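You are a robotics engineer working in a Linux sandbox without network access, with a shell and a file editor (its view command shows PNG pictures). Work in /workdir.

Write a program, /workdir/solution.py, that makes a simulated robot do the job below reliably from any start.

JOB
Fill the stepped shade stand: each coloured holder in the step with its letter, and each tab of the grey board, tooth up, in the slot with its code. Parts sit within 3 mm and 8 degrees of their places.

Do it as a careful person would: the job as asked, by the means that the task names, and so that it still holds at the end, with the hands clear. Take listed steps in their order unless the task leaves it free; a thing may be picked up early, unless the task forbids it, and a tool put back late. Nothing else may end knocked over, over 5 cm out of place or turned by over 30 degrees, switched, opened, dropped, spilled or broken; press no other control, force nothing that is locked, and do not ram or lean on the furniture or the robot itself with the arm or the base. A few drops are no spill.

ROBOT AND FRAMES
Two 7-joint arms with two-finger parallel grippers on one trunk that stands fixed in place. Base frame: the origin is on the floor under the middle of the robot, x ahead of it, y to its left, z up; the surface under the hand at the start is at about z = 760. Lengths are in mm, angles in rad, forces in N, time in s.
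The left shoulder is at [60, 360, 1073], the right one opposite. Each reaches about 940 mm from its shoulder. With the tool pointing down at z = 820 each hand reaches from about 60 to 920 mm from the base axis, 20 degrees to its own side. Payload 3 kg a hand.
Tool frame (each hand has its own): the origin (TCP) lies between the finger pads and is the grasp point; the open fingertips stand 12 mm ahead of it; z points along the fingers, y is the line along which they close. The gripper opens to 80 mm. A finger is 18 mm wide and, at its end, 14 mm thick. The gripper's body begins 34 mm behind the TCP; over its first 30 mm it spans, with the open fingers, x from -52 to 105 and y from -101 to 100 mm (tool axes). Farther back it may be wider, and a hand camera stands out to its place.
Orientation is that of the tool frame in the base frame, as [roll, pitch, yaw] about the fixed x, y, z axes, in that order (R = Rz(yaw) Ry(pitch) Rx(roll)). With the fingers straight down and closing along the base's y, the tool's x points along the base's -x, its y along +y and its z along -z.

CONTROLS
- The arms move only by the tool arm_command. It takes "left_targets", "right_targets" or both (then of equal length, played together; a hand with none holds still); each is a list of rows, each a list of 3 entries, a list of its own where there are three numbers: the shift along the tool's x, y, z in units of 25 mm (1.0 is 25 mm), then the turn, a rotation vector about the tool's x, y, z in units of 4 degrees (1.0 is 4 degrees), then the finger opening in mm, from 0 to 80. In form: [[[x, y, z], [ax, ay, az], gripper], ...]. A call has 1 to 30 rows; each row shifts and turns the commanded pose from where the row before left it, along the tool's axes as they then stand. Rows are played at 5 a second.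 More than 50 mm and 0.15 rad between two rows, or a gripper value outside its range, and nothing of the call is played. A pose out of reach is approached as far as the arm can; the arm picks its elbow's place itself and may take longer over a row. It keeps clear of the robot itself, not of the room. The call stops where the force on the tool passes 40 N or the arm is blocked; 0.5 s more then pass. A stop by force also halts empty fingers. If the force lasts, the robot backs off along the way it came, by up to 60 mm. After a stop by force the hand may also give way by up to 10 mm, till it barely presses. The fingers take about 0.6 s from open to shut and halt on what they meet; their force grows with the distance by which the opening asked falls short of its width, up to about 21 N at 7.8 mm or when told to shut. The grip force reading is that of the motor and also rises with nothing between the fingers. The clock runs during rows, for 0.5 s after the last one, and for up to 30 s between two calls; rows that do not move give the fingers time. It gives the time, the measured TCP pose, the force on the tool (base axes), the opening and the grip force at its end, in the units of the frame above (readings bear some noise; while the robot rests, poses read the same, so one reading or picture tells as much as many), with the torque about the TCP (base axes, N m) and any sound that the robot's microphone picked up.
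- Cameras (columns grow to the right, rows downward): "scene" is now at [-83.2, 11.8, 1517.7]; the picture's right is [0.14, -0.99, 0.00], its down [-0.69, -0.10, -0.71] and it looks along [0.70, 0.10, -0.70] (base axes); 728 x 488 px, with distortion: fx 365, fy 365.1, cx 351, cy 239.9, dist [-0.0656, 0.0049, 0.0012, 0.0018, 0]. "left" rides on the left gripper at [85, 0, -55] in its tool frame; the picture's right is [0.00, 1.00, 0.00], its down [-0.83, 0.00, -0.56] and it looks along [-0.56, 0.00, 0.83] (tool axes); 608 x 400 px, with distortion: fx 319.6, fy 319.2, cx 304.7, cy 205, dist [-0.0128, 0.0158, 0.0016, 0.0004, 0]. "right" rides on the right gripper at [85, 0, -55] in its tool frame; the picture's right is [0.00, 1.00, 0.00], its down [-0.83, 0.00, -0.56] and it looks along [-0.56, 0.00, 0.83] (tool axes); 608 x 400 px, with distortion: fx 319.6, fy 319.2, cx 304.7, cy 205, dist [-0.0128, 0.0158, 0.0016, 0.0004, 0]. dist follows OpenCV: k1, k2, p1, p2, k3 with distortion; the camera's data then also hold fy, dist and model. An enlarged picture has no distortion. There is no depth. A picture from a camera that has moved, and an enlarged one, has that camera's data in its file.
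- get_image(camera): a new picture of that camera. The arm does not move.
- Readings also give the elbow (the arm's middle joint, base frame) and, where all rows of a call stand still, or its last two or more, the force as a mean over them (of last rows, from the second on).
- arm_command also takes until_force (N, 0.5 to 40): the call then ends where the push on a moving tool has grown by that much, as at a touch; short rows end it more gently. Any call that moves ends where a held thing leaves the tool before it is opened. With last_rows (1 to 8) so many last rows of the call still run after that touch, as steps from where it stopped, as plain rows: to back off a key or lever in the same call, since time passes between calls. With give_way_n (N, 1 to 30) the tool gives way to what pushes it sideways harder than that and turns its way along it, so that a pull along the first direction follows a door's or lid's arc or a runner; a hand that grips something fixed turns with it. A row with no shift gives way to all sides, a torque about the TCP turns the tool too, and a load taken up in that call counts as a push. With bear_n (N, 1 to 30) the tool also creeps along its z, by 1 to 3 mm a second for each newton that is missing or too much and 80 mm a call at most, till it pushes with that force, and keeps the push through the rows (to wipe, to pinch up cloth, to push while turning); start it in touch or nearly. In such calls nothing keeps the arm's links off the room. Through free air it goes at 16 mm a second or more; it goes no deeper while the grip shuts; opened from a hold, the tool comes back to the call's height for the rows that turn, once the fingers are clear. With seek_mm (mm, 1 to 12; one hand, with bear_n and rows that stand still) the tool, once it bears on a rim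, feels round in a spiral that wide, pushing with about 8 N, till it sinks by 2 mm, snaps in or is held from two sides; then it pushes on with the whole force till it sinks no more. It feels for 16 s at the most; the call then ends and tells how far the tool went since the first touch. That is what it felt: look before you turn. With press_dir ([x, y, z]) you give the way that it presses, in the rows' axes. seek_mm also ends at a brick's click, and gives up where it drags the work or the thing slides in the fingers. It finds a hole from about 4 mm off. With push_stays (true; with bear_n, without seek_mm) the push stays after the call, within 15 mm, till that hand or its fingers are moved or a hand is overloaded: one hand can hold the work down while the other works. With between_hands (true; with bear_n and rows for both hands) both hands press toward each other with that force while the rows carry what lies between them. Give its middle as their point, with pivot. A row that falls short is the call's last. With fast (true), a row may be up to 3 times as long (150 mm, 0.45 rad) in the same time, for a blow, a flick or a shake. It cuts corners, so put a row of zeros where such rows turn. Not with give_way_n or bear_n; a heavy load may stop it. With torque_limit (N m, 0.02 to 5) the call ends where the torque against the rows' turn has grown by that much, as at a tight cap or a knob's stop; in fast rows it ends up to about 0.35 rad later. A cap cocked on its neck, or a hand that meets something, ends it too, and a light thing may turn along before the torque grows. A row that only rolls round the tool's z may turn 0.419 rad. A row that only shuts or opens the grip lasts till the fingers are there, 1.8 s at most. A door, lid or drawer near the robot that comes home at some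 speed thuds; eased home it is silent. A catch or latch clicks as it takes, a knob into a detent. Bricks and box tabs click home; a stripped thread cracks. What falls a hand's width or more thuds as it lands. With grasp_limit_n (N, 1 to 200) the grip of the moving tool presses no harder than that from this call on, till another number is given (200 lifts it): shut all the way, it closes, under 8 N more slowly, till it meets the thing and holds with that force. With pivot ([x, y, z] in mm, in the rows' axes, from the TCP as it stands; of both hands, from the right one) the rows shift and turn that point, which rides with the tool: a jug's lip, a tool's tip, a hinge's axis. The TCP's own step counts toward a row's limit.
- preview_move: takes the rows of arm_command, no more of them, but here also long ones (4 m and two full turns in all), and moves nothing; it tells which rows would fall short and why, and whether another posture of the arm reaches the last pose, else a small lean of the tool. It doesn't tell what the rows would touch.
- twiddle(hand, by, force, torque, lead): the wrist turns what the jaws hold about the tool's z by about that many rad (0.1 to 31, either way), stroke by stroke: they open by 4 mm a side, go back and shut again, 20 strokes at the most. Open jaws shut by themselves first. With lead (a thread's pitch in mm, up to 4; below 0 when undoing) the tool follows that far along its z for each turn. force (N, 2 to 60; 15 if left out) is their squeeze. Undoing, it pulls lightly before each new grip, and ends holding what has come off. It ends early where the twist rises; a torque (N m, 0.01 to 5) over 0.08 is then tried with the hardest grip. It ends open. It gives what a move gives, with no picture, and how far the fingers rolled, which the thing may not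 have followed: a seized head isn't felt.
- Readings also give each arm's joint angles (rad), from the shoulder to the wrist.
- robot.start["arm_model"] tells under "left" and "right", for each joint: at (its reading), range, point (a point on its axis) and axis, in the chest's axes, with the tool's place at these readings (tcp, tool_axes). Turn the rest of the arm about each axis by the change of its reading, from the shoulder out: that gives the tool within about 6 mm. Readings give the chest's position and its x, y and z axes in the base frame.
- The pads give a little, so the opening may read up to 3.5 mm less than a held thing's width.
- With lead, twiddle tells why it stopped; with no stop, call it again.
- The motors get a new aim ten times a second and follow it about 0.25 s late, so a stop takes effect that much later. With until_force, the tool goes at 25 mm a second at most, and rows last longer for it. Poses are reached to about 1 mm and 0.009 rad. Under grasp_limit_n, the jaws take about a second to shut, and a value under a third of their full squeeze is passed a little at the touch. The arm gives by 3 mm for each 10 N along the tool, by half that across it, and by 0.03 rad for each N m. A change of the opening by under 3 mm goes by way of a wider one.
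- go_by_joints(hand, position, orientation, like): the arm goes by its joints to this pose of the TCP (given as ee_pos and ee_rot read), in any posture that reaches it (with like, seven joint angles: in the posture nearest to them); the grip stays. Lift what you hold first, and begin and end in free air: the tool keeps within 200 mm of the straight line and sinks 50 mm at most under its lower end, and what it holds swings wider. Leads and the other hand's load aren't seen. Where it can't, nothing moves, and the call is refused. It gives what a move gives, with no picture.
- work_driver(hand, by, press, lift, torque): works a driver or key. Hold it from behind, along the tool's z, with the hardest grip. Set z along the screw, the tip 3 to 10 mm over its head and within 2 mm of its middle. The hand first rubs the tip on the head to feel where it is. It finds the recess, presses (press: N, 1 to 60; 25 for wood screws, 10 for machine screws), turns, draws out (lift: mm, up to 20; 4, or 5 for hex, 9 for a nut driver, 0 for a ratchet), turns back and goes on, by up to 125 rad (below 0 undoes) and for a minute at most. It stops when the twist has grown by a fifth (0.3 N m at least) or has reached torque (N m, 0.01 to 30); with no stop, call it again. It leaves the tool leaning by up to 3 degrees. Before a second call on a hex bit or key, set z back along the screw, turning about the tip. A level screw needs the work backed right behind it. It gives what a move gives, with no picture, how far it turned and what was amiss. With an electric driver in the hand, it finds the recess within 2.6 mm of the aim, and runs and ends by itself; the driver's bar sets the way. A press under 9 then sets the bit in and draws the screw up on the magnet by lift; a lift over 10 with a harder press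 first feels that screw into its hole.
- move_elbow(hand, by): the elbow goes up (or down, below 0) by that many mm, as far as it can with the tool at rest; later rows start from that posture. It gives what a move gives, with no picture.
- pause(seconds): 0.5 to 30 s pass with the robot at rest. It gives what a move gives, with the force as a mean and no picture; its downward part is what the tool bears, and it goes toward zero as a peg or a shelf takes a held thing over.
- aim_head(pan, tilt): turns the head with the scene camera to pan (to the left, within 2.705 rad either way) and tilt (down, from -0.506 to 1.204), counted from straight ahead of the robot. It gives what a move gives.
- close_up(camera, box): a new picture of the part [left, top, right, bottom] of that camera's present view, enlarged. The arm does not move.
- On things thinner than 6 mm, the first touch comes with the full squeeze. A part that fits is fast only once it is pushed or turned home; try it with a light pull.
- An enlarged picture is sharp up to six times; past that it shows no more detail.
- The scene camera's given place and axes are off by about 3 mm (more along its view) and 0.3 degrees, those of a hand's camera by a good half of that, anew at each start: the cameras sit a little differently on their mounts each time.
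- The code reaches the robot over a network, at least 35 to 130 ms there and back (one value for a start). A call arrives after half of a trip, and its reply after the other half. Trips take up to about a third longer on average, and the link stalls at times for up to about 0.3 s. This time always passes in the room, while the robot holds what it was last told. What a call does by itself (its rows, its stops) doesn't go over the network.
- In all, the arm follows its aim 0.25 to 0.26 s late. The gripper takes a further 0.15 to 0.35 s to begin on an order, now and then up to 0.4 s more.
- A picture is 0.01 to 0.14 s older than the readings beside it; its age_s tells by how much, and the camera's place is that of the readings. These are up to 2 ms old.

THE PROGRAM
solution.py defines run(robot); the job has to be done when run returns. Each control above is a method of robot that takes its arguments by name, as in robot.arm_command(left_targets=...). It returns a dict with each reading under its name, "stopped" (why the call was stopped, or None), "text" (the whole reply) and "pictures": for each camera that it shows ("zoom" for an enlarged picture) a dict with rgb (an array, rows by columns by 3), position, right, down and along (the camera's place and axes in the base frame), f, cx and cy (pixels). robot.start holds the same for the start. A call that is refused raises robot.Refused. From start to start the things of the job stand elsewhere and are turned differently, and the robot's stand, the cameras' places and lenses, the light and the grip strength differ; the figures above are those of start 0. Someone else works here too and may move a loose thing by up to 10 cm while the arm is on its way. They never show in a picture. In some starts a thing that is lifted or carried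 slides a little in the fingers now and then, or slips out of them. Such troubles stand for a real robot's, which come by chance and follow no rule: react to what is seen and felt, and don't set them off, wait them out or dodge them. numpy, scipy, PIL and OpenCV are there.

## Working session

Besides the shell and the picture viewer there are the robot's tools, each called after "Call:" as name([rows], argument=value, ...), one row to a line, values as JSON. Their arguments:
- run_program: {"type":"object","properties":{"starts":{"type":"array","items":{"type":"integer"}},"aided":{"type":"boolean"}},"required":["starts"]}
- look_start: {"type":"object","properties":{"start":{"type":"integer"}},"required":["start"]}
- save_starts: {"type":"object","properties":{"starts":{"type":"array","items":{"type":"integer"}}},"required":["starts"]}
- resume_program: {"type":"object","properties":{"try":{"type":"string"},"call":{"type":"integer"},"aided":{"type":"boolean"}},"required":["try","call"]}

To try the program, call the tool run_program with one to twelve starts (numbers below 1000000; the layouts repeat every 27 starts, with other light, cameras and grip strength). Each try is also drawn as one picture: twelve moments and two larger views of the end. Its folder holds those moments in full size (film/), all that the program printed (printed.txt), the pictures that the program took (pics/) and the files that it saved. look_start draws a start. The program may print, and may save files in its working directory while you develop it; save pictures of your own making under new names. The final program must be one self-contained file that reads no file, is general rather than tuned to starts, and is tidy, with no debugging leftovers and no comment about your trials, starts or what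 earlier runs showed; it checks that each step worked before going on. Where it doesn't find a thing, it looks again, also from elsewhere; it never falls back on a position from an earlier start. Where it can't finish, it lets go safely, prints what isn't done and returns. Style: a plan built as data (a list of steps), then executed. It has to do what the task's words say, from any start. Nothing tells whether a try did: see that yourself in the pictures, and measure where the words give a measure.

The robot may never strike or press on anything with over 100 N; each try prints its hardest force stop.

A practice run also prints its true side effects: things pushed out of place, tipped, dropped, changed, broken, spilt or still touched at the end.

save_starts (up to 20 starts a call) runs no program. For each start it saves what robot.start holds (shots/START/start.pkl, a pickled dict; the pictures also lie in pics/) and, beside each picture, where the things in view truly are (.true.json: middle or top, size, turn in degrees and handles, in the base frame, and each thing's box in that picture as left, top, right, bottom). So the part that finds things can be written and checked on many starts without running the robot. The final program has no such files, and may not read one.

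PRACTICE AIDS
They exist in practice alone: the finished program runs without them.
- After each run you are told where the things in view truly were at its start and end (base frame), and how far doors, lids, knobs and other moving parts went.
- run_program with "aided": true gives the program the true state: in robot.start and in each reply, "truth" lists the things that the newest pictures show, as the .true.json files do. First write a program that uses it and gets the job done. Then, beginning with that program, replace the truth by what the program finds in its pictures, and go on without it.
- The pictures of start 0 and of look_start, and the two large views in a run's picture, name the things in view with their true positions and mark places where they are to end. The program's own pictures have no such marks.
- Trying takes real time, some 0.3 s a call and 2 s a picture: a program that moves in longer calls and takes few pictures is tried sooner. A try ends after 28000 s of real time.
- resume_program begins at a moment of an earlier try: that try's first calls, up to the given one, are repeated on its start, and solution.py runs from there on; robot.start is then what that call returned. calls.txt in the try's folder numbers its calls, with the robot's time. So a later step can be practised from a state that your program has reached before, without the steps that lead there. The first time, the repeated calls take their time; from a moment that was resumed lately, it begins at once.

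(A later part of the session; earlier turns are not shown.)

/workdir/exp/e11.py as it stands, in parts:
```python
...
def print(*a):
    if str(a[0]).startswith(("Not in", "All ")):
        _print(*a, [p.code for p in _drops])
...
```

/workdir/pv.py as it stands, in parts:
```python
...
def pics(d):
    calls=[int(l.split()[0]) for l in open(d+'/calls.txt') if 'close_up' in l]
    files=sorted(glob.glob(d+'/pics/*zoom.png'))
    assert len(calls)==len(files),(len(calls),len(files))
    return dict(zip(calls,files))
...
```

Call:
run_program(starts=[1301,1302,1303,1304,1305,1306,1307,1308,1309,1310,1311,1312])

```text
start 1301: the program ran to its end; ended at 556 s after 331 calls; force stops 0; side effects: none; picture: runs/037_start1301/film.png
truly, at the start (base frame, mm): sample tab middle [748.0, 252.0, 794.0], turned -90.0 degrees; sample tab middle [800.0, 286.0, 794.0], turned -90.0 degrees; sample tab middle [748.0, 2.0, 794.0], turned -90.0 degrees; sample tab middle [800.0, -32.0, 794.0], turned -90.0 degrees; tab holder middle [691.0, -62.0, 778.0], turned -73.0 degrees; sample tab middle [748.0, -66.0, 794.0], turned -90.0 degrees; sample tab middle [800.0, 218.0, 794.0], turned -90.0 degrees; sample tab middle [800.0, -66.0, 794.0], turned -90.0 degrees; sample tab middle [748.0, 286.0, 794.0], turned -90.0 degrees; tab holder middle [694.0, 332.0, 776.0], turned 110.0 degrees; sample tab middle [800.0, 2.0, 794.0], turned -90.0 degrees; sample tab middle [748.0, -32.0, 794.0], turned -90.0 degrees; sample tab middle [748.0, 218.0, 794.0], turned -90.0 degrees; sample tab middle [800.0, 252.0, 794.0], turned -90.0 degrees; tab holder middle [653.0, 65.0, 778.0], turned -140.0 degrees; pink flask lid middle [788.0, -243.0, 975.0], turned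 -90.0 degrees
truly, at the end (base frame, mm): sample tab middle [740.0, 148.0, 814.0], turned -90.0 degrees; sample tab middle [740.0, 122.0, 814.0], turned -90.0 degrees; sample tab middle [740.0, 98.0, 814.0], turned -90.0 degrees; sample tab middle [740.0, 73.0, 814.0], turned -90.0 degrees; tab holder middle [734.0, 110.0, 788.0], turned -90.0 degrees; sample tab middle [777.0, 147.0, 825.0], turned -90.0 degrees; sample tab middle [777.0, 122.0, 825.0], turned -90.0 degrees; sample tab middle [778.0, 97.0, 825.0], turned -90.0 degrees; sample tab middle [779.0, 72.0, 825.0], turned -90.0 degrees; tab holder middle [772.0, 110.0, 799.0], turned -90.0 degrees; sample tab middle [816.0, 148.0, 836.0], turned -90.0 degrees; sample tab middle [816.0, 122.0, 836.0], turned -90.0 degrees; sample tab middle [816.0, 97.0, 836.0], turned -90.0 degrees; sample tab middle [816.0, 72.0, 836.0], turned -90.0 degrees; tab holder middle [810.0, 110.0, 810.0], turned -90.0 degrees
truly, parts that move: lamp head turns from 0 (shut) to 35 (open) degrees: -0 at the start, -0 to -0 on the way, -0 at the end; lamp button slides from 0 (shut) to 3 (open) mm: -0 at the start, -0 to -0 on the way, -0 at the end; powder jar lid turns from 0 (shut) to 170 (open) degrees: 128 at the start, 128 to 128 on the way, 128 at the end; tweezers slide lock slides from 0 (shut) to 80 (open) mm: 0 at the start, 0 to 0 on the way, 0 at the end
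All holders and tabs are in their places.

start 1302: the program ran to its end; ended at 707 s after 413 calls; force stops 0; side effects: none; picture: runs/037_start1302/film.png
truly, at the start (base frame, mm): sample tab middle [698.0, 152.0, 794.0], turned -90.0 degrees; sample tab middle [750.0, 186.0, 794.0], turned -90.0 degrees; sample tab middle [698.0, -98.0, 794.0], turned -90.0 degrees; sample tab middle [750.0, -132.0, 794.0], turned -90.0 degrees; tab holder middle [720.0, -238.0, 775.0], turned -113.0 degrees; sample tab middle [698.0, -166.0, 794.0], turned -90.0 degrees; sample tab middle [750.0, 118.0, 794.0], turned -90.0 degrees; sample tab middle [750.0, -166.0, 794.0], turned -90.0 degrees; sample tab middle [698.0, 186.0, 794.0], turned -90.0 degrees; tab holder middle [673.0, 295.0, 772.0], turned 23.0 degrees; sample tab middle [750.0, -98.0, 794.0], turned -90.0 degrees; sample tab middle [698.0, -132.0, 794.0], turned -90.0 degrees; sample tab middle [698.0, 118.0, 794.0], turned -90.0 degrees; sample tab middle [750.0, 152.0, 794.0], turned -90.0 degrees; tab holder middle [602.0, -19.0, 778.0], turned -179.0 degrees; pink flask lid middle [738.0, -343.0, 975.0], turned -90.0 degrees
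truly, at the end (base frame, mm): sample tab middle [690.0, 47.0, 814.0], turned -91.0 degrees; sample tab middle [690.0, 23.0, 814.0], turned -90.0 degrees; sample tab middle [690.0, -3.0, 814.0], turned -90.0 degrees; sample tab middle [690.0, -28.0, 814.0], turned -90.0 degrees; tab holder middle [684.0, 10.0, 788.0], turned -90.0 degrees; sample tab middle [728.0, 48.0, 825.0], turned -89.0 degrees; sample tab middle [728.0, 23.0, 825.0], turned -90.0 degrees; sample tab middle [728.0, -2.0, 825.0], turned -90.0 degrees; sample tab middle [729.0, -27.0, 825.0], turned -90.0 degrees; tab holder middle [722.0, 10.0, 799.0], turned -90.0 degrees; sample tab middle [766.0, 48.0, 836.0], turned -90.0 degrees; sample tab middle [766.0, 23.0, 836.0], turned -90.0 degrees; sample tab middle [766.0, -3.0, 836.0], turned -90.0 degrees; sample tab middle [765.0, -27.0, 836.0], turned -90.0 degrees; tab holder middle [760.0, 10.0, 810.0], turned -90.0 degrees; pink flask lid middle [738.0, -343.0, 975.0], turned -90.0 degrees
truly, parts that move: lamp head turns from 0 (shut) to 35 (open) degrees: -0 at the start, -0 to -0 on the way, -0 at the end; powder jar lid turns from 0 (shut) to 170 (open) degrees: 128 at the start, 128 to 128 on the way, 128 at the end; tweezers slide lock slides from 0 (shut) to 80 (open) mm: 0 at the start, 0 to 0 on the way, 0 at the end
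tab C1: something is in the way of the fingers
All holders and tabs are in their places.

start 1303: the program ran to its end; ended at 787 s after 433 calls; force stops 0; side effects: none; picture: runs/037_start1303/film.png
truly, at the start (base frame, mm): sample tab middle [748.0, 52.0, 794.0], turned -90.0 degrees; sample tab middle [800.0, 86.0, 794.0], turned -90.0 degrees; sample tab middle [748.0, -198.0, 794.0], turned -90.0 degrees; sample tab middle [800.0, -232.0, 794.0], turned -90.0 degrees; tab holder middle [779.0, -326.0, 772.0], turned 179.0 degrees; sample tab middle [748.0, -266.0, 794.0], turned -90.0 degrees; sample tab middle [800.0, 18.0, 794.0], turned -90.0 degrees; sample tab middle [800.0, -266.0, 794.0], turned -90.0 degrees; sample tab middle [748.0, 86.0, 794.0], turned -90.0 degrees; tab holder middle [661.0, 75.0, 778.0], turned 177.0 degrees; sample tab middle [800.0, -198.0, 794.0], turned -90.0 degrees; sample tab middle [748.0, -232.0, 794.0], turned -90.0 degrees; sample tab middle [748.0, 18.0, 794.0], turned -90.0 degrees; sample tab middle [800.0, 52.0, 794.0], turned -90.0 degrees; tab holder middle [741.0, 183.0, 772.0], turned 104.0 degrees; pink flask lid middle [788.0, -443.0, 975.0], turned -90.0 degrees
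truly, at the end (base frame, mm): sample tab middle [740.0, -53.0, 814.0], turned -90.0 degrees; sample tab middle [740.0, -78.0, 814.0], turned -90.0 degrees; sample tab middle [740.0, -103.0, 814.0], turned -90.0 degrees; sample tab middle [740.0, -128.0, 814.0], turned -90.0 degrees; tab holder middle [734.0, -90.0, 788.0], turned -90.0 degrees; sample tab middle [778.0, -52.0, 825.0], turned -90.0 degrees; sample tab middle [778.0, -77.0, 825.0], turned -90.0 degrees; sample tab middle [778.0, -102.0, 825.0], turned -90.0 degrees; sample tab middle [779.0, -128.0, 825.0], turned -90.0 degrees; tab holder middle [772.0, -90.0, 799.0], turned -90.0 degrees; sample tab middle [815.0, -53.0, 836.0], turned -90.0 degrees; sample tab middle [816.0, -78.0, 836.0], turned -90.0 degrees; sample tab middle [816.0, -103.0, 836.0], turned -90.0 degrees; sample tab middle [816.0, -128.0, 836.0], turned -90.0 degrees; tab holder middle [810.0, -90.0, 810.0], turned -90.0 degrees; pink flask lid middle [788.0, -443.0, 975.0], turned -90.0 degrees
truly, parts that move: lamp head turns from 0 (shut) to 35 (open) degrees: -0 at the start, -0 to -0 on the way, -0 at the end; lamp button slides from 0 (shut) to 3 (open) mm: -0 at the start, -0 to -0 on the way, -0 at the end; powder jar lid turns from 0 (shut) to 170 (open) degrees: 128 at the start, 128 to 128 on the way, 128 at the end; tweezers slide lock slides from 0 (shut) to 80 (open) mm: 0 at the start, 0 to 0 on the way, 0 at the end
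All holders and tabs are in their places.

start 1304: the program ran to its end; ended at 606 s after 361 calls; force stops 0; side effects: none; picture: runs/037_start1304/film.png
truly, at the start (base frame, mm): sample tab middle [648.0, 52.0, 794.0], turned -90.0 degrees; sample tab middle [700.0, 86.0, 794.0], turned -90.0 degrees; sample tab middle [648.0, -198.0, 794.0], turned -90.0 degrees; sample tab middle [700.0, -232.0, 794.0], turned -90.0 degrees; tab holder middle [554.0, -160.0, 778.0], turned -80.0 degrees; sample tab middle [648.0, -266.0, 794.0], turned -90.0 degrees; sample tab middle [700.0, 18.0, 794.0], turned -90.0 degrees; sample tab middle [700.0, -266.0, 794.0], turned -90.0 degrees; sample tab middle [648.0, 86.0, 794.0], turned -90.0 degrees; tab holder middle [719.0, 218.0, 772.0], turned 92.0 degrees; sample tab middle [700.0, -198.0, 794.0], turned -90.0 degrees; sample tab middle [648.0, -232.0, 794.0], turned -90.0 degrees; sample tab middle [648.0, 18.0, 794.0], turned -90.0 degrees; sample tab middle [700.0, 52.0, 794.0], turned -90.0 degrees; tab holder middle [757.0, -15.0, 775.0], turned 88.0 degrees; lamp head middle [723.0, 340.0, 1257.0], turned to -0.0 degrees (shut 0.0, open 35.0)
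truly, at the end (base frame, mm): sample tab middle [640.0, -53.0, 814.0], turned -90.0 degrees; sample tab middle [640.0, -78.0, 814.0], turned -90.0 degrees; sample tab middle [641.0, -103.0, 814.0], turned -90.0 degrees; sample tab middle [640.0, -128.0, 814.0], turned -90.0 degrees; tab holder middle [634.0, -90.0, 788.0], turned -90.0 degrees; sample tab middle [679.0, -52.0, 825.0], turned -90.0 degrees; sample tab middle [678.0, -78.0, 825.0], turned -90.0 degrees; sample tab middle [678.0, -102.0, 825.0], turned -90.0 degrees; sample tab middle [678.0, -127.0, 825.0], turned -90.0 degrees; tab holder middle [672.0, -90.0, 799.0], turned -90.0 degrees; sample tab middle [716.0, -52.0, 836.0], turned -90.0 degrees; sample tab middle [716.0, -77.0, 836.0], turned -90.0 degrees; sample tab middle [716.0, -102.0, 836.0], turned -90.0 degrees; sample tab middle [716.0, -127.0, 836.0], turned -90.0 degrees; tab holder middle [710.0, -90.0, 810.0], turned -90.0 degrees; pink flask lid middle [688.0, -443.0, 975.0], turned -90.0 degrees
truly, parts that move: lamp head turns from 0 (shut) to 35 (open) degrees: -0 at the start, -0 to -0 on the way, -0 at the end; powder jar lid turns from 0 (shut) to 170 (open) degrees: 128 at the start, 128 to 128 on the way, 128 at the end; tweezers slide lock slides from 0 (shut) to 80 (open) mm: 0 at the start, 0 to 0 on the way, 0 at the end
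All holders and tabs are in their places.

start 1305: the program ran to its end; ended at 855 s after 447 calls; force stops 0; side effects: none; picture: runs/037_start1305/film.png
truly, at the start (base frame, mm): sample tab middle [648.0, 102.0, 794.0], turned -90.0 degrees; sample tab middle [700.0, 136.0, 794.0], turned -90.0 degrees; sample tab middle [648.0, -148.0, 794.0], turned -90.0 degrees; sample tab middle [700.0, -182.0, 794.0], turned -90.0 degrees; tab holder middle [603.0, -298.0, 772.0], turned 45.0 degrees; sample tab middle [648.0, -216.0, 794.0], turned -90.0 degrees; sample tab middle [700.0, 68.0, 794.0], turned -90.0 degrees; sample tab middle [700.0, -216.0, 794.0], turned -90.0 degrees; sample tab middle [648.0, 136.0, 794.0], turned -90.0 degrees; tab holder middle [594.0, 161.0, 778.0], turned -115.0 degrees; sample tab middle [700.0, -148.0, 794.0], turned -90.0 degrees; sample tab middle [648.0, -182.0, 794.0], turned -90.0 degrees; sample tab middle [648.0, 68.0, 794.0], turned -90.0 degrees; sample tab middle [700.0, 102.0, 794.0], turned -90.0 degrees; tab holder middle [756.0, -192.0, 773.0], turned -82.0 degrees; pink flask lid middle [688.0, -393.0, 975.0], turned -90.0 degrees
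truly, at the end (base frame, mm): sample tab middle [640.0, -2.0, 814.0], turned -90.0 degrees; sample tab middle [640.0, -27.0, 814.0], turned -90.0 degrees; sample tab middle [640.0, -52.0, 814.0], turned -89.0 degrees; sample tab middle [640.0, -77.0, 814.0], turned -90.0 degrees; tab holder middle [634.0, -40.0, 788.0], turned -90.0 degrees; sample tab middle [678.0, -3.0, 825.0], turned -90.0 degrees; sample tab middle [678.0, -27.0, 825.0], turned -91.0 degrees; sample tab middle [678.0, -52.0, 825.0], turned -90.0 degrees; sample tab middle [678.0, -77.0, 825.0], turned -90.0 degrees; tab holder middle [672.0, -40.0, 799.0], turned -90.0 degrees; sample tab middle [716.0, -3.0, 836.0], turned -90.0 degrees; sample tab middle [716.0, -28.0, 836.0], turned -90.0 degrees; sample tab middle [716.0, -53.0, 836.0], turned -90.0 degrees; sample tab middle [716.0, -78.0, 836.0], turned -90.0 degrees; tab holder middle [710.0, -40.0, 810.0], turned -90.0 degrees; pink flask lid middle [688.0, -393.0, 975.0], turned -90.0 degrees
truly, parts that move: lamp head turns from 0 (shut) to 35 (open) degrees: -0 at the start, -0 to -0 on the way, -0 at the end; powder jar lid turns from 0 (shut) to 170 (open) degrees: 128 at the start, 128 to 128.1 on the way, 128.1 at the end; tweezers slide lock slides from 0 (shut) to 80 (open) mm: 0 at the start, 0 to 0 on the way, 0 at the end; locking tweezers leaf turns from 0 (shut) to 4 (open) degrees: 4.5 at the start, 4.5 to 4.5 on the way, 4.5 at the end
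All holders and tabs are in their places.

start 1306: the program ran to its end; ended at 545 s after 345 calls; force stops 0; side effects: none; picture: runs/037_start1306/film.png
truly, at the start (base frame, mm): sample tab middle [648.0, 252.0, 794.0], turned -90.0 degrees; sample tab middle [700.0, 286.0, 794.0], turned -90.0 degrees; sample tab middle [648.0, 2.0, 794.0], turned -90.0 degrees; sample tab middle [700.0, -32.0, 794.0], turned -90.0 degrees; tab holder middle [563.0, -111.0, 776.0], turned 72.0 degrees; sample tab middle [648.0, -66.0, 794.0], turned -90.0 degrees; sample tab middle [700.0, 218.0, 794.0], turned -90.0 degrees; sample tab middle [700.0, -66.0, 794.0], turned -90.0 degrees; sample tab middle [648.0, 286.0, 794.0], turned -90.0 degrees; tab holder middle [619.0, 397.0, 772.0], turned -19.0 degrees; sample tab middle [700.0, 2.0, 794.0], turned -90.0 degrees; sample tab middle [648.0, -32.0, 794.0], turned -90.0 degrees; sample tab middle [648.0, 218.0, 794.0], turned -90.0 degrees; sample tab middle [700.0, 252.0, 794.0], turned -90.0 degrees; tab holder middle [565.0, 110.0, 778.0], turned -90.0 degrees; pink flask lid middle [688.0, -243.0, 975.0], turned -90.0 degrees
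truly, at the end (base frame, mm): sample tab middle [640.0, 148.0, 814.0], turned -90.0 degrees; sample tab middle [640.0, 122.0, 814.0], turned -90.0 degrees; sample tab middle [640.0, 98.0, 814.0], turned -90.0 degrees; sample tab middle [640.0, 72.0, 814.0], turned -90.0 degrees; tab holder middle [634.0, 110.0, 788.0], turned -90.0 degrees; sample tab middle [678.0, 148.0, 825.0], turned -90.0 degrees; sample tab middle [678.0, 123.0, 825.0], turned -90.0 degrees; sample tab middle [678.0, 98.0, 825.0], turned -90.0 degrees; sample tab middle [679.0, 73.0, 825.0], turned -90.0 degrees; tab holder middle [672.0, 110.0, 799.0], turned -90.0 degrees; sample tab middle [716.0, 148.0, 836.0], turned -90.0 degrees; sample tab middle [716.0, 122.0, 836.0], turned -90.0 degrees; sample tab middle [716.0, 98.0, 836.0], turned -90.0 degrees; sample tab middle [716.0, 73.0, 836.0], turned -90.0 degrees; tab holder middle [710.0, 110.0, 810.0], turned -90.0 degrees; pink flask lid middle [688.0, -243.0, 975.0], turned -90.0 degrees
truly, parts that move: lamp head turns from 0 (shut) to 35 (open) degrees: -0 at the start, -0 to -0 on the way, -0 at the end; powder jar lid turns from 0 (shut) to 170 (open) degrees: 128 at the start, 128 to 128 on the way, 128 at the end; tweezers slide lock slides from 0 (shut) to 80 (open) mm: 0 at the start, 0 to 0 on the way, 0 at the end
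holder B: something is in the way of the fingers
All holders and tabs are in their places.

start 1307: the program ran to its end; ended at 768 s after 419 calls; force stops 0; side effects: none; picture: runs/037_start1307/film.png
truly, at the start (base frame, mm): sample tab middle [698.0, 202.0, 794.0], turned -90.0 degrees; sample tab middle [750.0, 236.0, 794.0], turned -90.0 degrees; sample tab middle [698.0, -48.0, 794.0], turned -90.0 degrees; sample tab middle [750.0, -82.0, 794.0], turned -90.0 degrees; tab holder middle [724.0, -213.0, 772.0], turned -8.0 degrees; sample tab middle [698.0, -116.0, 794.0], turned -90.0 degrees; sample tab middle [750.0, 168.0, 794.0], turned -90.0 degrees; sample tab middle [750.0, -116.0, 794.0], turned -90.0 degrees; sample tab middle [698.0, 236.0, 794.0], turned -90.0 degrees; tab holder middle [768.0, 311.0, 772.0], turned 159.0 degrees; sample tab middle [750.0, -48.0, 794.0], turned -90.0 degrees; sample tab middle [698.0, -82.0, 794.0], turned -90.0 degrees; sample tab middle [698.0, 168.0, 794.0], turned -90.0 degrees; sample tab middle [750.0, 202.0, 794.0], turned -90.0 degrees; tab holder middle [653.0, 279.0, 772.0], turned 4.0 degrees; pink flask lid middle [738.0, -293.0, 975.0], turned -90.0 degrees
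truly, at the end (base frame, mm): sample tab middle [690.0, 97.0, 814.0], turned -90.0 degrees; sample tab middle [690.0, 72.0, 814.0], turned -90.0 degrees; sample tab middle [690.0, 47.0, 814.0], turned -90.0 degrees; sample tab middle [690.0, 22.0, 814.0], turned -90.0 degrees; tab holder middle [684.0, 60.0, 788.0], turned -90.0 degrees; sample tab middle [728.0, 97.0, 825.0], turned -90.0 degrees; sample tab middle [728.0, 72.0, 825.0], turned -90.0 degrees; sample tab middle [728.0, 47.0, 825.0], turned -90.0 degrees; sample tab middle [727.0, 22.0, 825.0], turned -90.0 degrees; tab holder middle [722.0, 60.0, 799.0], turned -90.0 degrees; sample tab middle [766.0, 97.0, 836.0], turned -90.0 degrees; sample tab middle [766.0, 72.0, 836.0], turned -90.0 degrees; sample tab middle [766.0, 47.0, 836.0], turned -90.0 degrees; sample tab middle [766.0, 22.0, 836.0], turned -90.0 degrees; tab holder middle [760.0, 60.0, 810.0], turned -90.0 degrees; pink flask lid middle [738.0, -293.0, 975.0], turned -90.0 degrees
truly, parts that move: lamp head turns from 0 (shut) to 35 (open) degrees: -0 at the start, -0 to -0 on the way, -0 at the end; lamp button slides from 0 (shut) to 3 (open) mm: -0 at the start, -0 to -0 on the way, -0 at the end; powder jar lid turns from 0 (shut) to 170 (open) degrees: 128 at the start, 128 to 128 on the way, 128 at the end; tweezers slide lock slides from 0 (shut) to 80 (open) mm: 0 at the start, 0 to 0 on the way, 0 at the end
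holder A: the left arm stopped: stopped in row 2 (left hand): the held thing left the tool; the commanded pose is now the measured one
All holders and tabs are in their places.

start 1308: the program ran to its end; ended at 661 s after 382 calls; force stops 0; side effects: none; picture: runs/037_start1308/film.png
truly, at the start (base frame, mm): sample tab middle [698.0, 102.0, 794.0], turned -90.0 degrees; sample tab middle [750.0, 136.0, 794.0], turned -90.0 degrees; sample tab middle [698.0, -148.0, 794.0], turned -90.0 degrees; sample tab middle [750.0, -182.0, 794.0], turned -90.0 degrees; tab holder middle [637.0, -352.0, 772.0], turned -173.0 degrees; sample tab middle [698.0, -216.0, 794.0], turned -90.0 degrees; sample tab middle [750.0, 68.0, 794.0], turned -90.0 degrees; sample tab middle [750.0, -216.0, 794.0], turned -90.0 degrees; sample tab middle [698.0, 136.0, 794.0], turned -90.0 degrees; tab holder middle [716.0, 241.0, 772.0], turned -156.0 degrees; sample tab middle [750.0, -148.0, 794.0], turned -90.0 degrees; sample tab middle [698.0, -182.0, 794.0], turned -90.0 degrees; sample tab middle [698.0, 68.0, 794.0], turned -90.0 degrees; sample tab middle [750.0, 102.0, 794.0], turned -90.0 degrees; tab holder middle [615.0, -40.0, 778.0], turned -90.0 degrees; pink flask lid middle [738.0, -393.0, 975.0], turned -90.0 degrees
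truly, at the end (base frame, mm): sample tab middle [689.0, -2.0, 814.0], turned -90.0 degrees; sample tab middle [690.0, -27.0, 814.0], turned -89.0 degrees; sample tab middle [689.0, -52.0, 814.0], turned -90.0 degrees; sample tab middle [689.0, -77.0, 814.0], turned -90.0 degrees; tab holder middle [684.0, -40.0, 788.0], turned -90.0 degrees; sample tab middle [728.0, -3.0, 825.0], turned -90.0 degrees; sample tab middle [728.0, -28.0, 825.0], turned -90.0 degrees; sample tab middle [728.0, -53.0, 825.0], turned -90.0 degrees; sample tab middle [728.0, -77.0, 825.0], turned -90.0 degrees; tab holder middle [722.0, -40.0, 799.0], turned -90.0 degrees; sample tab middle [766.0, -2.0, 836.0], turned -90.0 degrees; sample tab middle [766.0, -27.0, 836.0], turned -90.0 degrees; sample tab middle [767.0, -52.0, 836.0], turned -90.0 degrees; sample tab middle [766.0, -77.0, 836.0], turned -89.0 degrees; tab holder middle [760.0, -40.0, 810.0], turned -90.0 degrees; pink flask lid middle [738.0, -393.0, 975.0], turned -90.0 degrees
truly, parts that move: lamp head turns from 0 (shut) to 35 (open) degrees: -0 at the start, -0 to -0 on the way, -0 at the end; lamp button slides from 0 (shut) to 3 (open) mm: -0 at the start, -0 to -0 on the way, -0 at the end; powder jar lid turns from 0 (shut) to 170 (open) degrees: 128 at the start, 128 to 128 on the way, 128 at the end; tweezers slide lock slides from 0 (shut) to 80 (open) mm: 0 at the start, 0 to 0 on the way, 0 at the end
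All holders and tabs are in their places.

start 1309: the program ran to its end; ended at 553 s after 341 calls; force stops 0; side effects: none; picture: runs/037_start1309/film.png
truly, at the start (base frame, mm): sample tab middle [698.0, 202.0, 794.0], turned -90.0 degrees; sample tab middle [750.0, 236.0, 794.0], turned -90.0 degrees; sample tab middle [698.0, -48.0, 794.0], turned -90.0 degrees; sample tab middle [750.0, -82.0, 794.0], turned -90.0 degrees; tab holder middle [642.0, -147.0, 778.0], turned 67.0 degrees; sample tab middle [698.0, -116.0, 794.0], turned -90.0 degrees; sample tab middle [750.0, 168.0, 794.0], turned -90.0 degrees; sample tab middle [750.0, -116.0, 794.0], turned -90.0 degrees; sample tab middle [698.0, 236.0, 794.0], turned -90.0 degrees; tab holder middle [739.0, 322.0, 772.0], turned 172.0 degrees; sample tab middle [750.0, -48.0, 794.0], turned -90.0 degrees; sample tab middle [698.0, -82.0, 794.0], turned -90.0 degrees; sample tab middle [698.0, 168.0, 794.0], turned -90.0 degrees; sample tab middle [750.0, 202.0, 794.0], turned -90.0 degrees; tab holder middle [615.0, 60.0, 778.0], turned -90.0 degrees; pink flask lid middle [738.0, -293.0, 975.0], turned -90.0 degrees
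truly, at the end (base frame, mm): sample tab middle [690.0, 97.0, 814.0], turned -90.0 degrees; sample tab middle [690.0, 72.0, 814.0], turned -91.0 degrees; sample tab middle [690.0, 47.0, 814.0], turned -90.0 degrees; sample tab middle [690.0, 22.0, 814.0], turned -90.0 degrees; tab holder middle [684.0, 60.0, 788.0], turned -90.0 degrees; sample tab middle [728.0, 97.0, 825.0], turned -90.0 degrees; sample tab middle [728.0, 72.0, 825.0], turned -90.0 degrees; sample tab middle [728.0, 47.0, 825.0], turned -90.0 degrees; sample tab middle [728.0, 22.0, 825.0], turned -90.0 degrees; tab holder middle [722.0, 60.0, 799.0], turned -90.0 degrees; sample tab middle [766.0, 97.0, 836.0], turned -90.0 degrees; sample tab middle [766.0, 72.0, 836.0], turned -90.0 degrees; sample tab middle [766.0, 47.0, 836.0], turned -90.0 degrees; sample tab middle [766.0, 22.0, 836.0], turned -90.0 degrees; tab holder middle [760.0, 60.0, 810.0], turned -90.0 degrees; pink flask lid middle [738.0, -293.0, 975.0], turned -90.0 degrees
truly, parts that move: lamp head turns from 0 (shut) to 35 (open) degrees: -0 at the start, -0 to -0 on the way, -0 at the end; powder jar lid turns from 0 (shut) to 170 (open) degrees: 128 at the start, 128 to 128 on the way, 128 at the end; tweezers slide lock slides from 0 (shut) to 80 (open) mm: 0 at the start, 0 to 0 on the way, 0 at the end
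All holders and tabs are in their places.

start 1310: the program ran to its end; ended at 857 s after 443 calls; force stops 0; side effects: none; picture: runs/037_start1310/film.png
truly, at the start (base frame, mm): sample tab middle [748.0, 252.0, 794.0], turned -90.0 degrees; sample tab middle [800.0, 286.0, 794.0], turned -90.0 degrees; sample tab middle [748.0, 2.0, 794.0], turned -90.0 degrees; sample tab middle [800.0, -32.0, 794.0], turned -90.0 degrees; tab holder middle [666.0, -121.0, 776.0], turned 69.0 degrees; sample tab middle [748.0, -66.0, 794.0], turned -90.0 degrees; sample tab middle [800.0, 218.0, 794.0], turned -90.0 degrees; sample tab middle [800.0, -66.0, 794.0], turned -90.0 degrees; sample tab middle [748.0, 286.0, 794.0], turned -90.0 degrees; tab holder middle [788.0, 419.0, 772.0], turned 24.0 degrees; sample tab middle [800.0, 2.0, 794.0], turned -90.0 degrees; sample tab middle [748.0, -32.0, 794.0], turned -90.0 degrees; sample tab middle [748.0, 218.0, 794.0], turned -90.0 degrees; sample tab middle [800.0, 252.0, 794.0], turned -90.0 degrees; tab holder middle [665.0, 110.0, 778.0], turned -90.0 degrees
truly, at the end (base frame, mm): sample tab middle [740.0, 147.0, 814.0], turned -90.0 degrees; sample tab middle [740.0, 122.0, 814.0], turned -90.0 degrees; sample tab middle [740.0, 97.0, 814.0], turned -91.0 degrees; sample tab middle [739.0, 72.0, 814.0], turned -90.0 degrees; tab holder middle [734.0, 110.0, 788.0], turned -90.0 degrees; sample tab middle [778.0, 147.0, 825.0], turned -90.0 degrees; sample tab middle [778.0, 122.0, 825.0], turned -90.0 degrees; sample tab middle [778.0, 97.0, 825.0], turned -90.0 degrees; sample tab middle [778.0, 72.0, 825.0], turned -90.0 degrees; tab holder middle [772.0, 110.0, 799.0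], turned -90.0 degrees; sample tab middle [816.0, 147.0, 836.0], turned -90.0 degrees; sample tab middle [816.0, 122.0, 836.0], turned -90.0 degrees; sample tab middle [816.0, 97.0, 836.0], turned -90.0 degrees; sample tab middle [816.0, 72.0, 836.0], turned -90.0 degrees; tab holder middle [810.0, 110.0, 810.0], turned -90.0 degrees
truly, parts that move: lamp head turns from 0 (shut) to 35 (open) degrees: -0 at the start, -0 to -0 on the way, -0 at the end; lamp button slides from 0 (shut) to 3 (open) mm: -0 at the start, -0 to -0 on the way, -0 at the end; powder jar lid turns from 0 (shut) to 170 (open) degrees: 128 at the start, 128 to 128 on the way, 128 at the end; tweezers slide lock slides from 0 (shut) to 80 (open) mm: 0 at the start, 0 to 0 on the way, 0 at the end
All holders and tabs are in their places.

start 1311: the program ran to its end; ended at 566 s after 342 calls; force stops 0; side effects: none; picture: runs/037_start1311/film.png
truly, at the start (base frame, mm): sample tab middle [748.0, 202.0, 794.0], turned -90.0 degrees; sample tab middle [800.0, 236.0, 794.0], turned -90.0 degrees; sample tab middle [748.0, -48.0, 794.0], turned -90.0 degrees; sample tab middle [800.0, -82.0, 794.0], turned -90.0 degrees; tab holder middle [636.0, 104.0, 777.0], turned -119.0 degrees; sample tab middle [748.0, -116.0, 794.0], turned -90.0 degrees; sample tab middle [800.0, 168.0, 794.0], turned -90.0 degrees; sample tab middle [800.0, -116.0, 794.0], turned -90.0 degrees; sample tab middle [748.0, 236.0, 794.0], turned -90.0 degrees; tab holder middle [712.0, 276.0, 777.0], turned -83.0 degrees; sample tab middle [800.0, -48.0, 794.0], turned -90.0 degrees; sample tab middle [748.0, -82.0, 794.0], turned -90.0 degrees; sample tab middle [748.0, 168.0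, 794.0], turned -90.0 degrees; sample tab middle [800.0, 202.0, 794.0], turned -90.0 degrees; tab holder middle [812.0, 306.0, 772.0], turned 137.0 degrees; pink flask lid middle [788.0, -293.0, 975.0], turned -90.0 degrees
truly, at the end (base frame, mm): sample tab middle [740.0, 97.0, 814.0], turned -90.0 degrees; sample tab middle [740.0, 72.0, 814.0], turned -90.0 degrees; sample tab middle [740.0, 47.0, 814.0], turned -90.0 degrees; sample tab middle [740.0, 22.0, 814.0], turned -90.0 degrees; tab holder middle [734.0, 60.0, 788.0], turned -90.0 degrees; sample tab middle [778.0, 97.0, 825.0], turned -90.0 degrees; sample tab middle [778.0, 72.0, 825.0], turned -90.0 degrees; sample tab middle [778.0, 47.0, 825.0], turned -90.0 degrees; sample tab middle [778.0, 22.0, 825.0], turned -90.0 degrees; tab holder middle [772.0, 60.0, 799.0], turned -90.0 degrees; sample tab middle [816.0, 97.0, 836.0], turned -90.0 degrees; sample tab middle [816.0, 72.0, 836.0], turned -90.0 degrees; sample tab middle [816.0, 48.0, 836.0], turned -90.0 degrees; sample tab middle [817.0, 23.0, 836.0], turned -90.0 degrees; tab holder middle [810.0, 60.0, 810.0], turned -90.0 degrees; pink flask lid middle [788.0, -293.0, 975.0], turned -90.0 degrees
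truly, parts that move: lamp head turns from 0 (shut) to 35 (open) degrees: -0 at the start, -0 to -0 on the way, -0 at the end; powder jar lid turns from 0 (shut) to 170 (open) degrees: 128 at the start, 128 to 128 on the way, 128 at the end; tweezers slide lock slides from 0 (shut) to 80 (open) mm: 0 at the start, 0 to 0 on the way, 0 at the end
All holders and tabs are in their places.

start 1312: the program ran to its end; ended at 591 s after 368 calls; force stops 0; side effects: none; picture: runs/037_start1312/film.png
truly, at the start (base frame, mm): sample tab middle [748.0, 252.0, 794.0], turned -90.0 degrees; sample tab middle [800.0, 286.0, 794.0], turned -90.0 degrees; sample tab middle [748.0, 2.0, 794.0], turned -90.0 degrees; sample tab middle [800.0, -32.0, 794.0], turned -90.0 degrees; tab holder middle [673.0, -68.0, 778.0], turned 158.0 degrees; sample tab middle [748.0, -66.0, 794.0], turned -90.0 degrees; sample tab middle [800.0, 218.0, 794.0], turned -90.0 degrees; sample tab middle [800.0, -66.0, 794.0], turned -90.0 degrees; sample tab middle [748.0, 286.0, 794.0], turned -90.0 degrees; tab holder middle [641.0, 279.0, 778.0], turned 79.0 degrees; sample tab middle [800.0, 2.0, 794.0], turned -90.0 degrees; sample tab middle [748.0, -32.0, 794.0], turned -90.0 degrees; sample tab middle [748.0, 218.0, 794.0], turned -90.0 degrees; sample tab middle [800.0, 252.0, 794.0], turned -90.0 degrees; tab holder middle [737.0, -157.0, 772.0], turned -8.0 degrees; lamp head middle [823.0, 540.0, 1257.0], turned to -0.0 degrees (shut 0.0, open 35.0)
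truly, at the end (base frame, mm): sample tab middle [740.0, 147.0, 814.0], turned -90.0 degrees; sample tab middle [740.0, 122.0, 814.0], turned -90.0 degrees; sample tab middle [740.0, 97.0, 814.0], turned -90.0 degrees; sample tab middle [740.0, 72.0, 814.0], turned -90.0 degrees; tab holder middle [734.0, 110.0, 788.0], turned -90.0 degrees; sample tab middle [778.0, 148.0, 825.0], turned -89.0 degrees; sample tab middle [778.0, 123.0, 825.0], turned -90.0 degrees; sample tab middle [778.0, 97.0, 825.0], turned -90.0 degrees; sample tab middle [778.0, 72.0, 825.0], turned -90.0 degrees; tab holder middle [772.0, 110.0, 799.0], turned -90.0 degrees; sample tab middle [816.0, 147.0, 836.0], turned -90.0 degrees; sample tab middle [816.0, 122.0, 836.0], turned -90.0 degrees; sample tab middle [816.0, 97.0, 836.0], turned -90.0 degrees; sample tab middle [816.0, 72.0, 836.0], turned -91.0 degrees; tab holder middle [810.0, 110.0, 810.0], turned -90.0 degrees
truly, parts that move: lamp head turns from 0 (shut) to 35 (open) degrees: -0 at the start, -0 to -0 on the way, -0 at the end; lamp button slides from 0 (shut) to 3 (open) mm: -0 at the start, -0 to -0 on the way, -0 at the end; powder jar lid turns from 0 (shut) to 170 (open) degrees: 128 at the start, 128 to 128 on the way, 128 at the end; tweezers slide lock slides from 0 (shut) to 80 (open) mm: 0 at the start, 0 to 0 on the way, 0 at the end
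tab C1: tab C1 is not properly between the fingers
All holders and tabs are in their places.
```

View /workdir/runs/037_start1312/film.png

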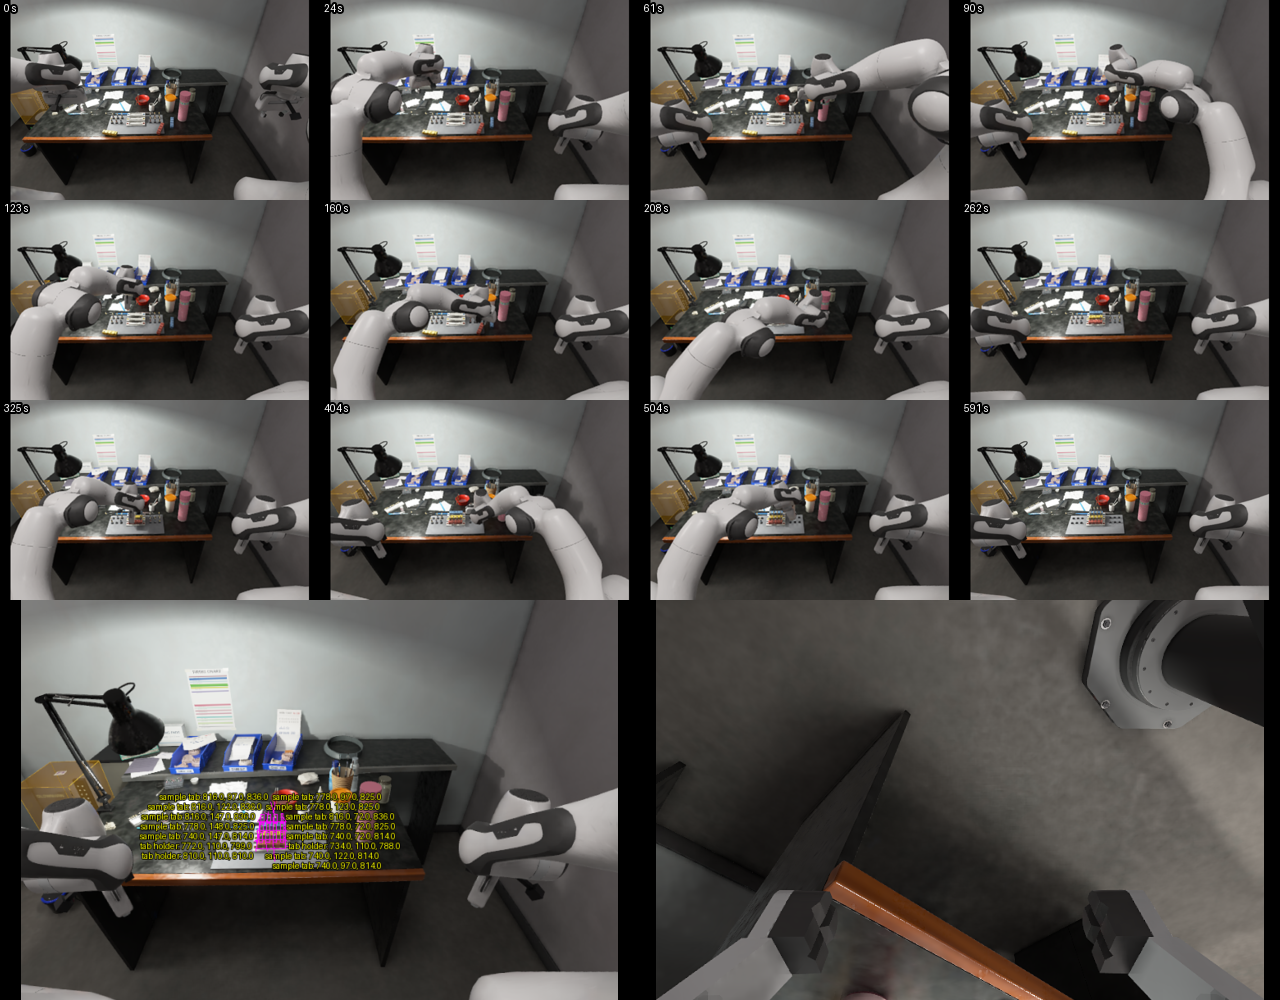

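```bash
cd /workdir && cp solution.py solution_037.py.bak && md5sum solution.py && ls runs/037_start1312 runs/037_start1312/film && head -5 runs/037_start1312/calls.txt | cut -c1-250; cat pv.py; cat stops.py
```

```text
852dd17255d3a1820bffc704b7b6819f  solution.py
runs/037_start1312:
calls.txt
film
film.png
pics
printed.txt
solution.py

runs/037_start1312/film:
00_0s.png
01_24s.png
02_61s.png
03_90s.png
04_123s.png
05_160s.png
06_208s.png
07_262s.png
08_325s.png
09_404s.png
10_504s.png
11_591s.png
1 2.8 s arm_command
2 5.3 s arm_command
3 5.3 s close_up
4 5.6 s close_up
5 6.6 s close_up
# pv.py cols scale rundir:a:b ...  -> montage of the run's own pictures, by call number
import sys,glob,cv2,lg,os
def pics(d):
    calls=[int(l.split()[0]) for l in open(d+'/calls.txt') if 'close_up' in l]
    files=sorted(glob.glob(d+'/pics/*zoom.png'))
    assert len(calls)==len(files),(len(calls),len(files))
    return dict(zip(calls,files))
if __name__=='__main__':
    ims=[];lab=[]
    for a in sys.argv[3:]:
        d,lo,hi=a.split(':')
        for c,p in pics(d).items():
            if int(lo)<=c<int(hi): ims.append(cv2.imread(p)[:,:,::-1]);lab.append(f'{d[14:]}:{c}')
    lg.montage('v/a.png',ims,int(sys.argv[1]),float(sys.argv[2]),lab)
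import lg,sys,pickle,numpy as np
for d in sys.argv[1:]:
    f=open(d+'/log.pkl','rb');i=0
    while True:
        try: n,kw,r=pickle.load(f)
        except EOFError: break
        if r.get('refused'): print(d,i,n,'REFUSED',r['refused'][:150])
        if r.get('stopped') and not('until_force' in kw and 'grown' in r['stopped']): print(d[5:],i,n,{k:(len(v) if isinstance(v,list) else v) for k,v in kw.items()},r['stopped'][:200])
        F=max([np.linalg.norm(r.get(s+'_force',0)) for s in('left','right')])
        if F>9: print(d[5:],i,'force',round(F,1),{k:(len(v) if isinstance(v,list) else v) for k,v in kw.items()})
        i+=1
```

```bash
cd /workdir && for s in 1302 1306 1307 1312; do echo == $s; grep -v "arm_command$\|close_up$" runs/037_start$s/calls.txt | cut -c1-200 | head -40; done; python3 - <<'E'
import pv
for s in (1302,1306,1307,1312):
    print(s, list(pv.pics(f'runs/037_start{s}')))
E
```

```text
== 1302
5 8.6 s move_elbow
12 15.8 s move_elbow
37 50.7 s move_elbow
39 57.8 s move_elbow
46 65.0 s move_elbow
71 99.0 s move_elbow
74 104.1 s move_elbow
77 108.5 s move_elbow
86 129.9 s move_elbow
93 143.2 s move_elbow
105 186.8 s move_elbow
154 279.0 s move_elbow
163 298.1 s move_elbow
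196 357.2 s move_elbow
208 376.9 s move_elbow
225 401.5 s move_elbow
242 433.4 s move_elbow
264 468.5 s move_elbow
307 541.5 s move_elbow
352 603.1 s move_elbow
380 649.9 s move_elbow
395 674.9 s move_elbow
== 1306
12 17.3 s move_elbow
37 49.2 s move_elbow
39 55.5 s move_elbow
70 94.5 s move_elbow
73 99.5 s move_elbow
83 120.8 s move_elbow
137 218.6 s move_elbow
255 401.7 s move_elbow
262 411.2 s move_elbow
280 438.0 s move_elbow
320 501.4 s move_elbow
== 1307
5 8.3 s move_elbow
12 16.1 s move_elbow
38 55.6 s move_elbow
69 96.5 s move_elbow
72 101.7 s move_elbow
141 299.6 s move_elbow
159 327.9 s move_elbow
163 338.7 s move_elbow
177 363.7 s move_elbow
213 427.8 s move_elbow
288 551.5 s move_elbow
306 583.1 s move_elbow
321 609.0 s move_elbow
== 1312
12 15.0 s move_elbow
51 65.8 s move_elbow
70 90.2 s move_elbow
73 95.2 s move_elbow
83 117.2 s move_elbow
90 130.5 s move_elbow
107 166.3 s move_elbow
121 190.3 s move_elbow
141 223.0 s move_elbow
145 234.3 s move_elbow
235 366.2 s move_elbow
243 375.9 s move_elbow
248 388.3 s move_elbow
251 391.5 s move_elbow
267 424.4 s move_elbow
283 450.2 s move_elbow
330 527.4 s move_elbow
344 550.9 s move_elbow
1302 [3, 4, 7, 9, 11, 14, 16, 18, 20, 22, 24, 26, 28, 30, 32, 34, 36, 41, 43, 45, 48, 50, 52, 54, 56, 58, 60, 62, 64, 66, 68, 70, 73, 76, 79, 81, 85, 88, 90, 92, 95, 97, 99, 101, 103, 107, 114, 121, 123, 129, 137, 141, 148, 156, 158, 165, 171, 175, 182, 189, 191, 198, 206, 210, 215, 224, 228, 233, 240, 244, 250, 257, 259, 266, 273, 276, 282, 288, 291, 296, 305, 310, 314, 316, 318, 324, 330, 337, 344, 346, 354, 363, 365, 371, 378, 382, 387, 394, 397, 402, 410, 412]
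1306 [3, 4, 5, 7, 9, 11, 14, 16, 18, 20, 22, 24, 26, 28, 30, 32, 34, 36, 41, 43, 45, 47, 49, 51, 53, 55, 57, 59, 61, 63, 65, 67, 69, 72, 75, 77, 79, 82, 85, 87, 89, 91, 93, 95, 97, 99, 101, 108, 115, 118, 122, 124, 126, 132, 139, 141, 146, 152, 154, 160, 166, 168, 175, 181, 183, 189, 194, 201, 203, 209, 215, 217, 222, 230, 232, 239, 248, 250, 257, 264, 266, 272, 282, 284, 290, 296, 298, 304, 312, 314, 322, 329, 331, 336, 342, 344]
1307 [3, 4, 7, 9, 11, 14, 16, 18, 20, 22, 24, 26, 28, 30, 32, 34, 36, 40, 42, 44, 46, 48, 50, 52, 54, 56, 58, 60, 62, 64, 66, 68, 71, 74, 76, 78, 81, 83, 85, 87, 89, 91, 93, 95, 97, 100, 111, 113, 115, 117, 120, 123, 131, 139, 144, 151, 161, 165, 172, 179, 181, 188, 194, 197, 205, 211, 216, 223, 229, 231, 237, 243, 246, 251, 257, 259, 266, 273, 275, 280, 286, 291, 298, 304, 308, 314, 320, 323, 329, 337, 339, 344, 350, 352, 358, 367, 369, 375, 384, 386, 392, 398, 400, 406, 412, 414, 416, 418]
1312 [3, 4, 5, 7, 9, 11, 14, 16, 18, 20, 22, 24, 26, 28, 30, 33, 35, 37, 40, 42, 44, 46, 48, 50, 53, 55, 57, 59, 61, 63, 65, 67, 69, 72, 75, 77, 79, 82, 85, 87, 89, 92, 94, 96, 98, 100, 103, 109, 115, 117, 123, 129, 131, 136, 143, 147, 152, 158, 161, 167, 172, 177, 182, 187, 192, 200, 202, 208, 214, 216, 221, 228, 230, 237, 245, 247, 250, 254, 259, 265, 269, 275, 282, 285, 290, 297, 299, 304, 311, 313, 318, 324, 326, 332, 338, 340, 346, 352, 354, 359, 365, 367]
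```

```bash
cd /workdir && python3 pv.py 6 0.42 runs/037_start1302:305:325 runs/037_start1306:115:133 runs/037_start1307:100:124 runs/037_start1312:230:276 && python3 -c "
import cv2;print(cv2.imread('v/a.png').shape)"
```

```text
(840, 1530, 3)
```

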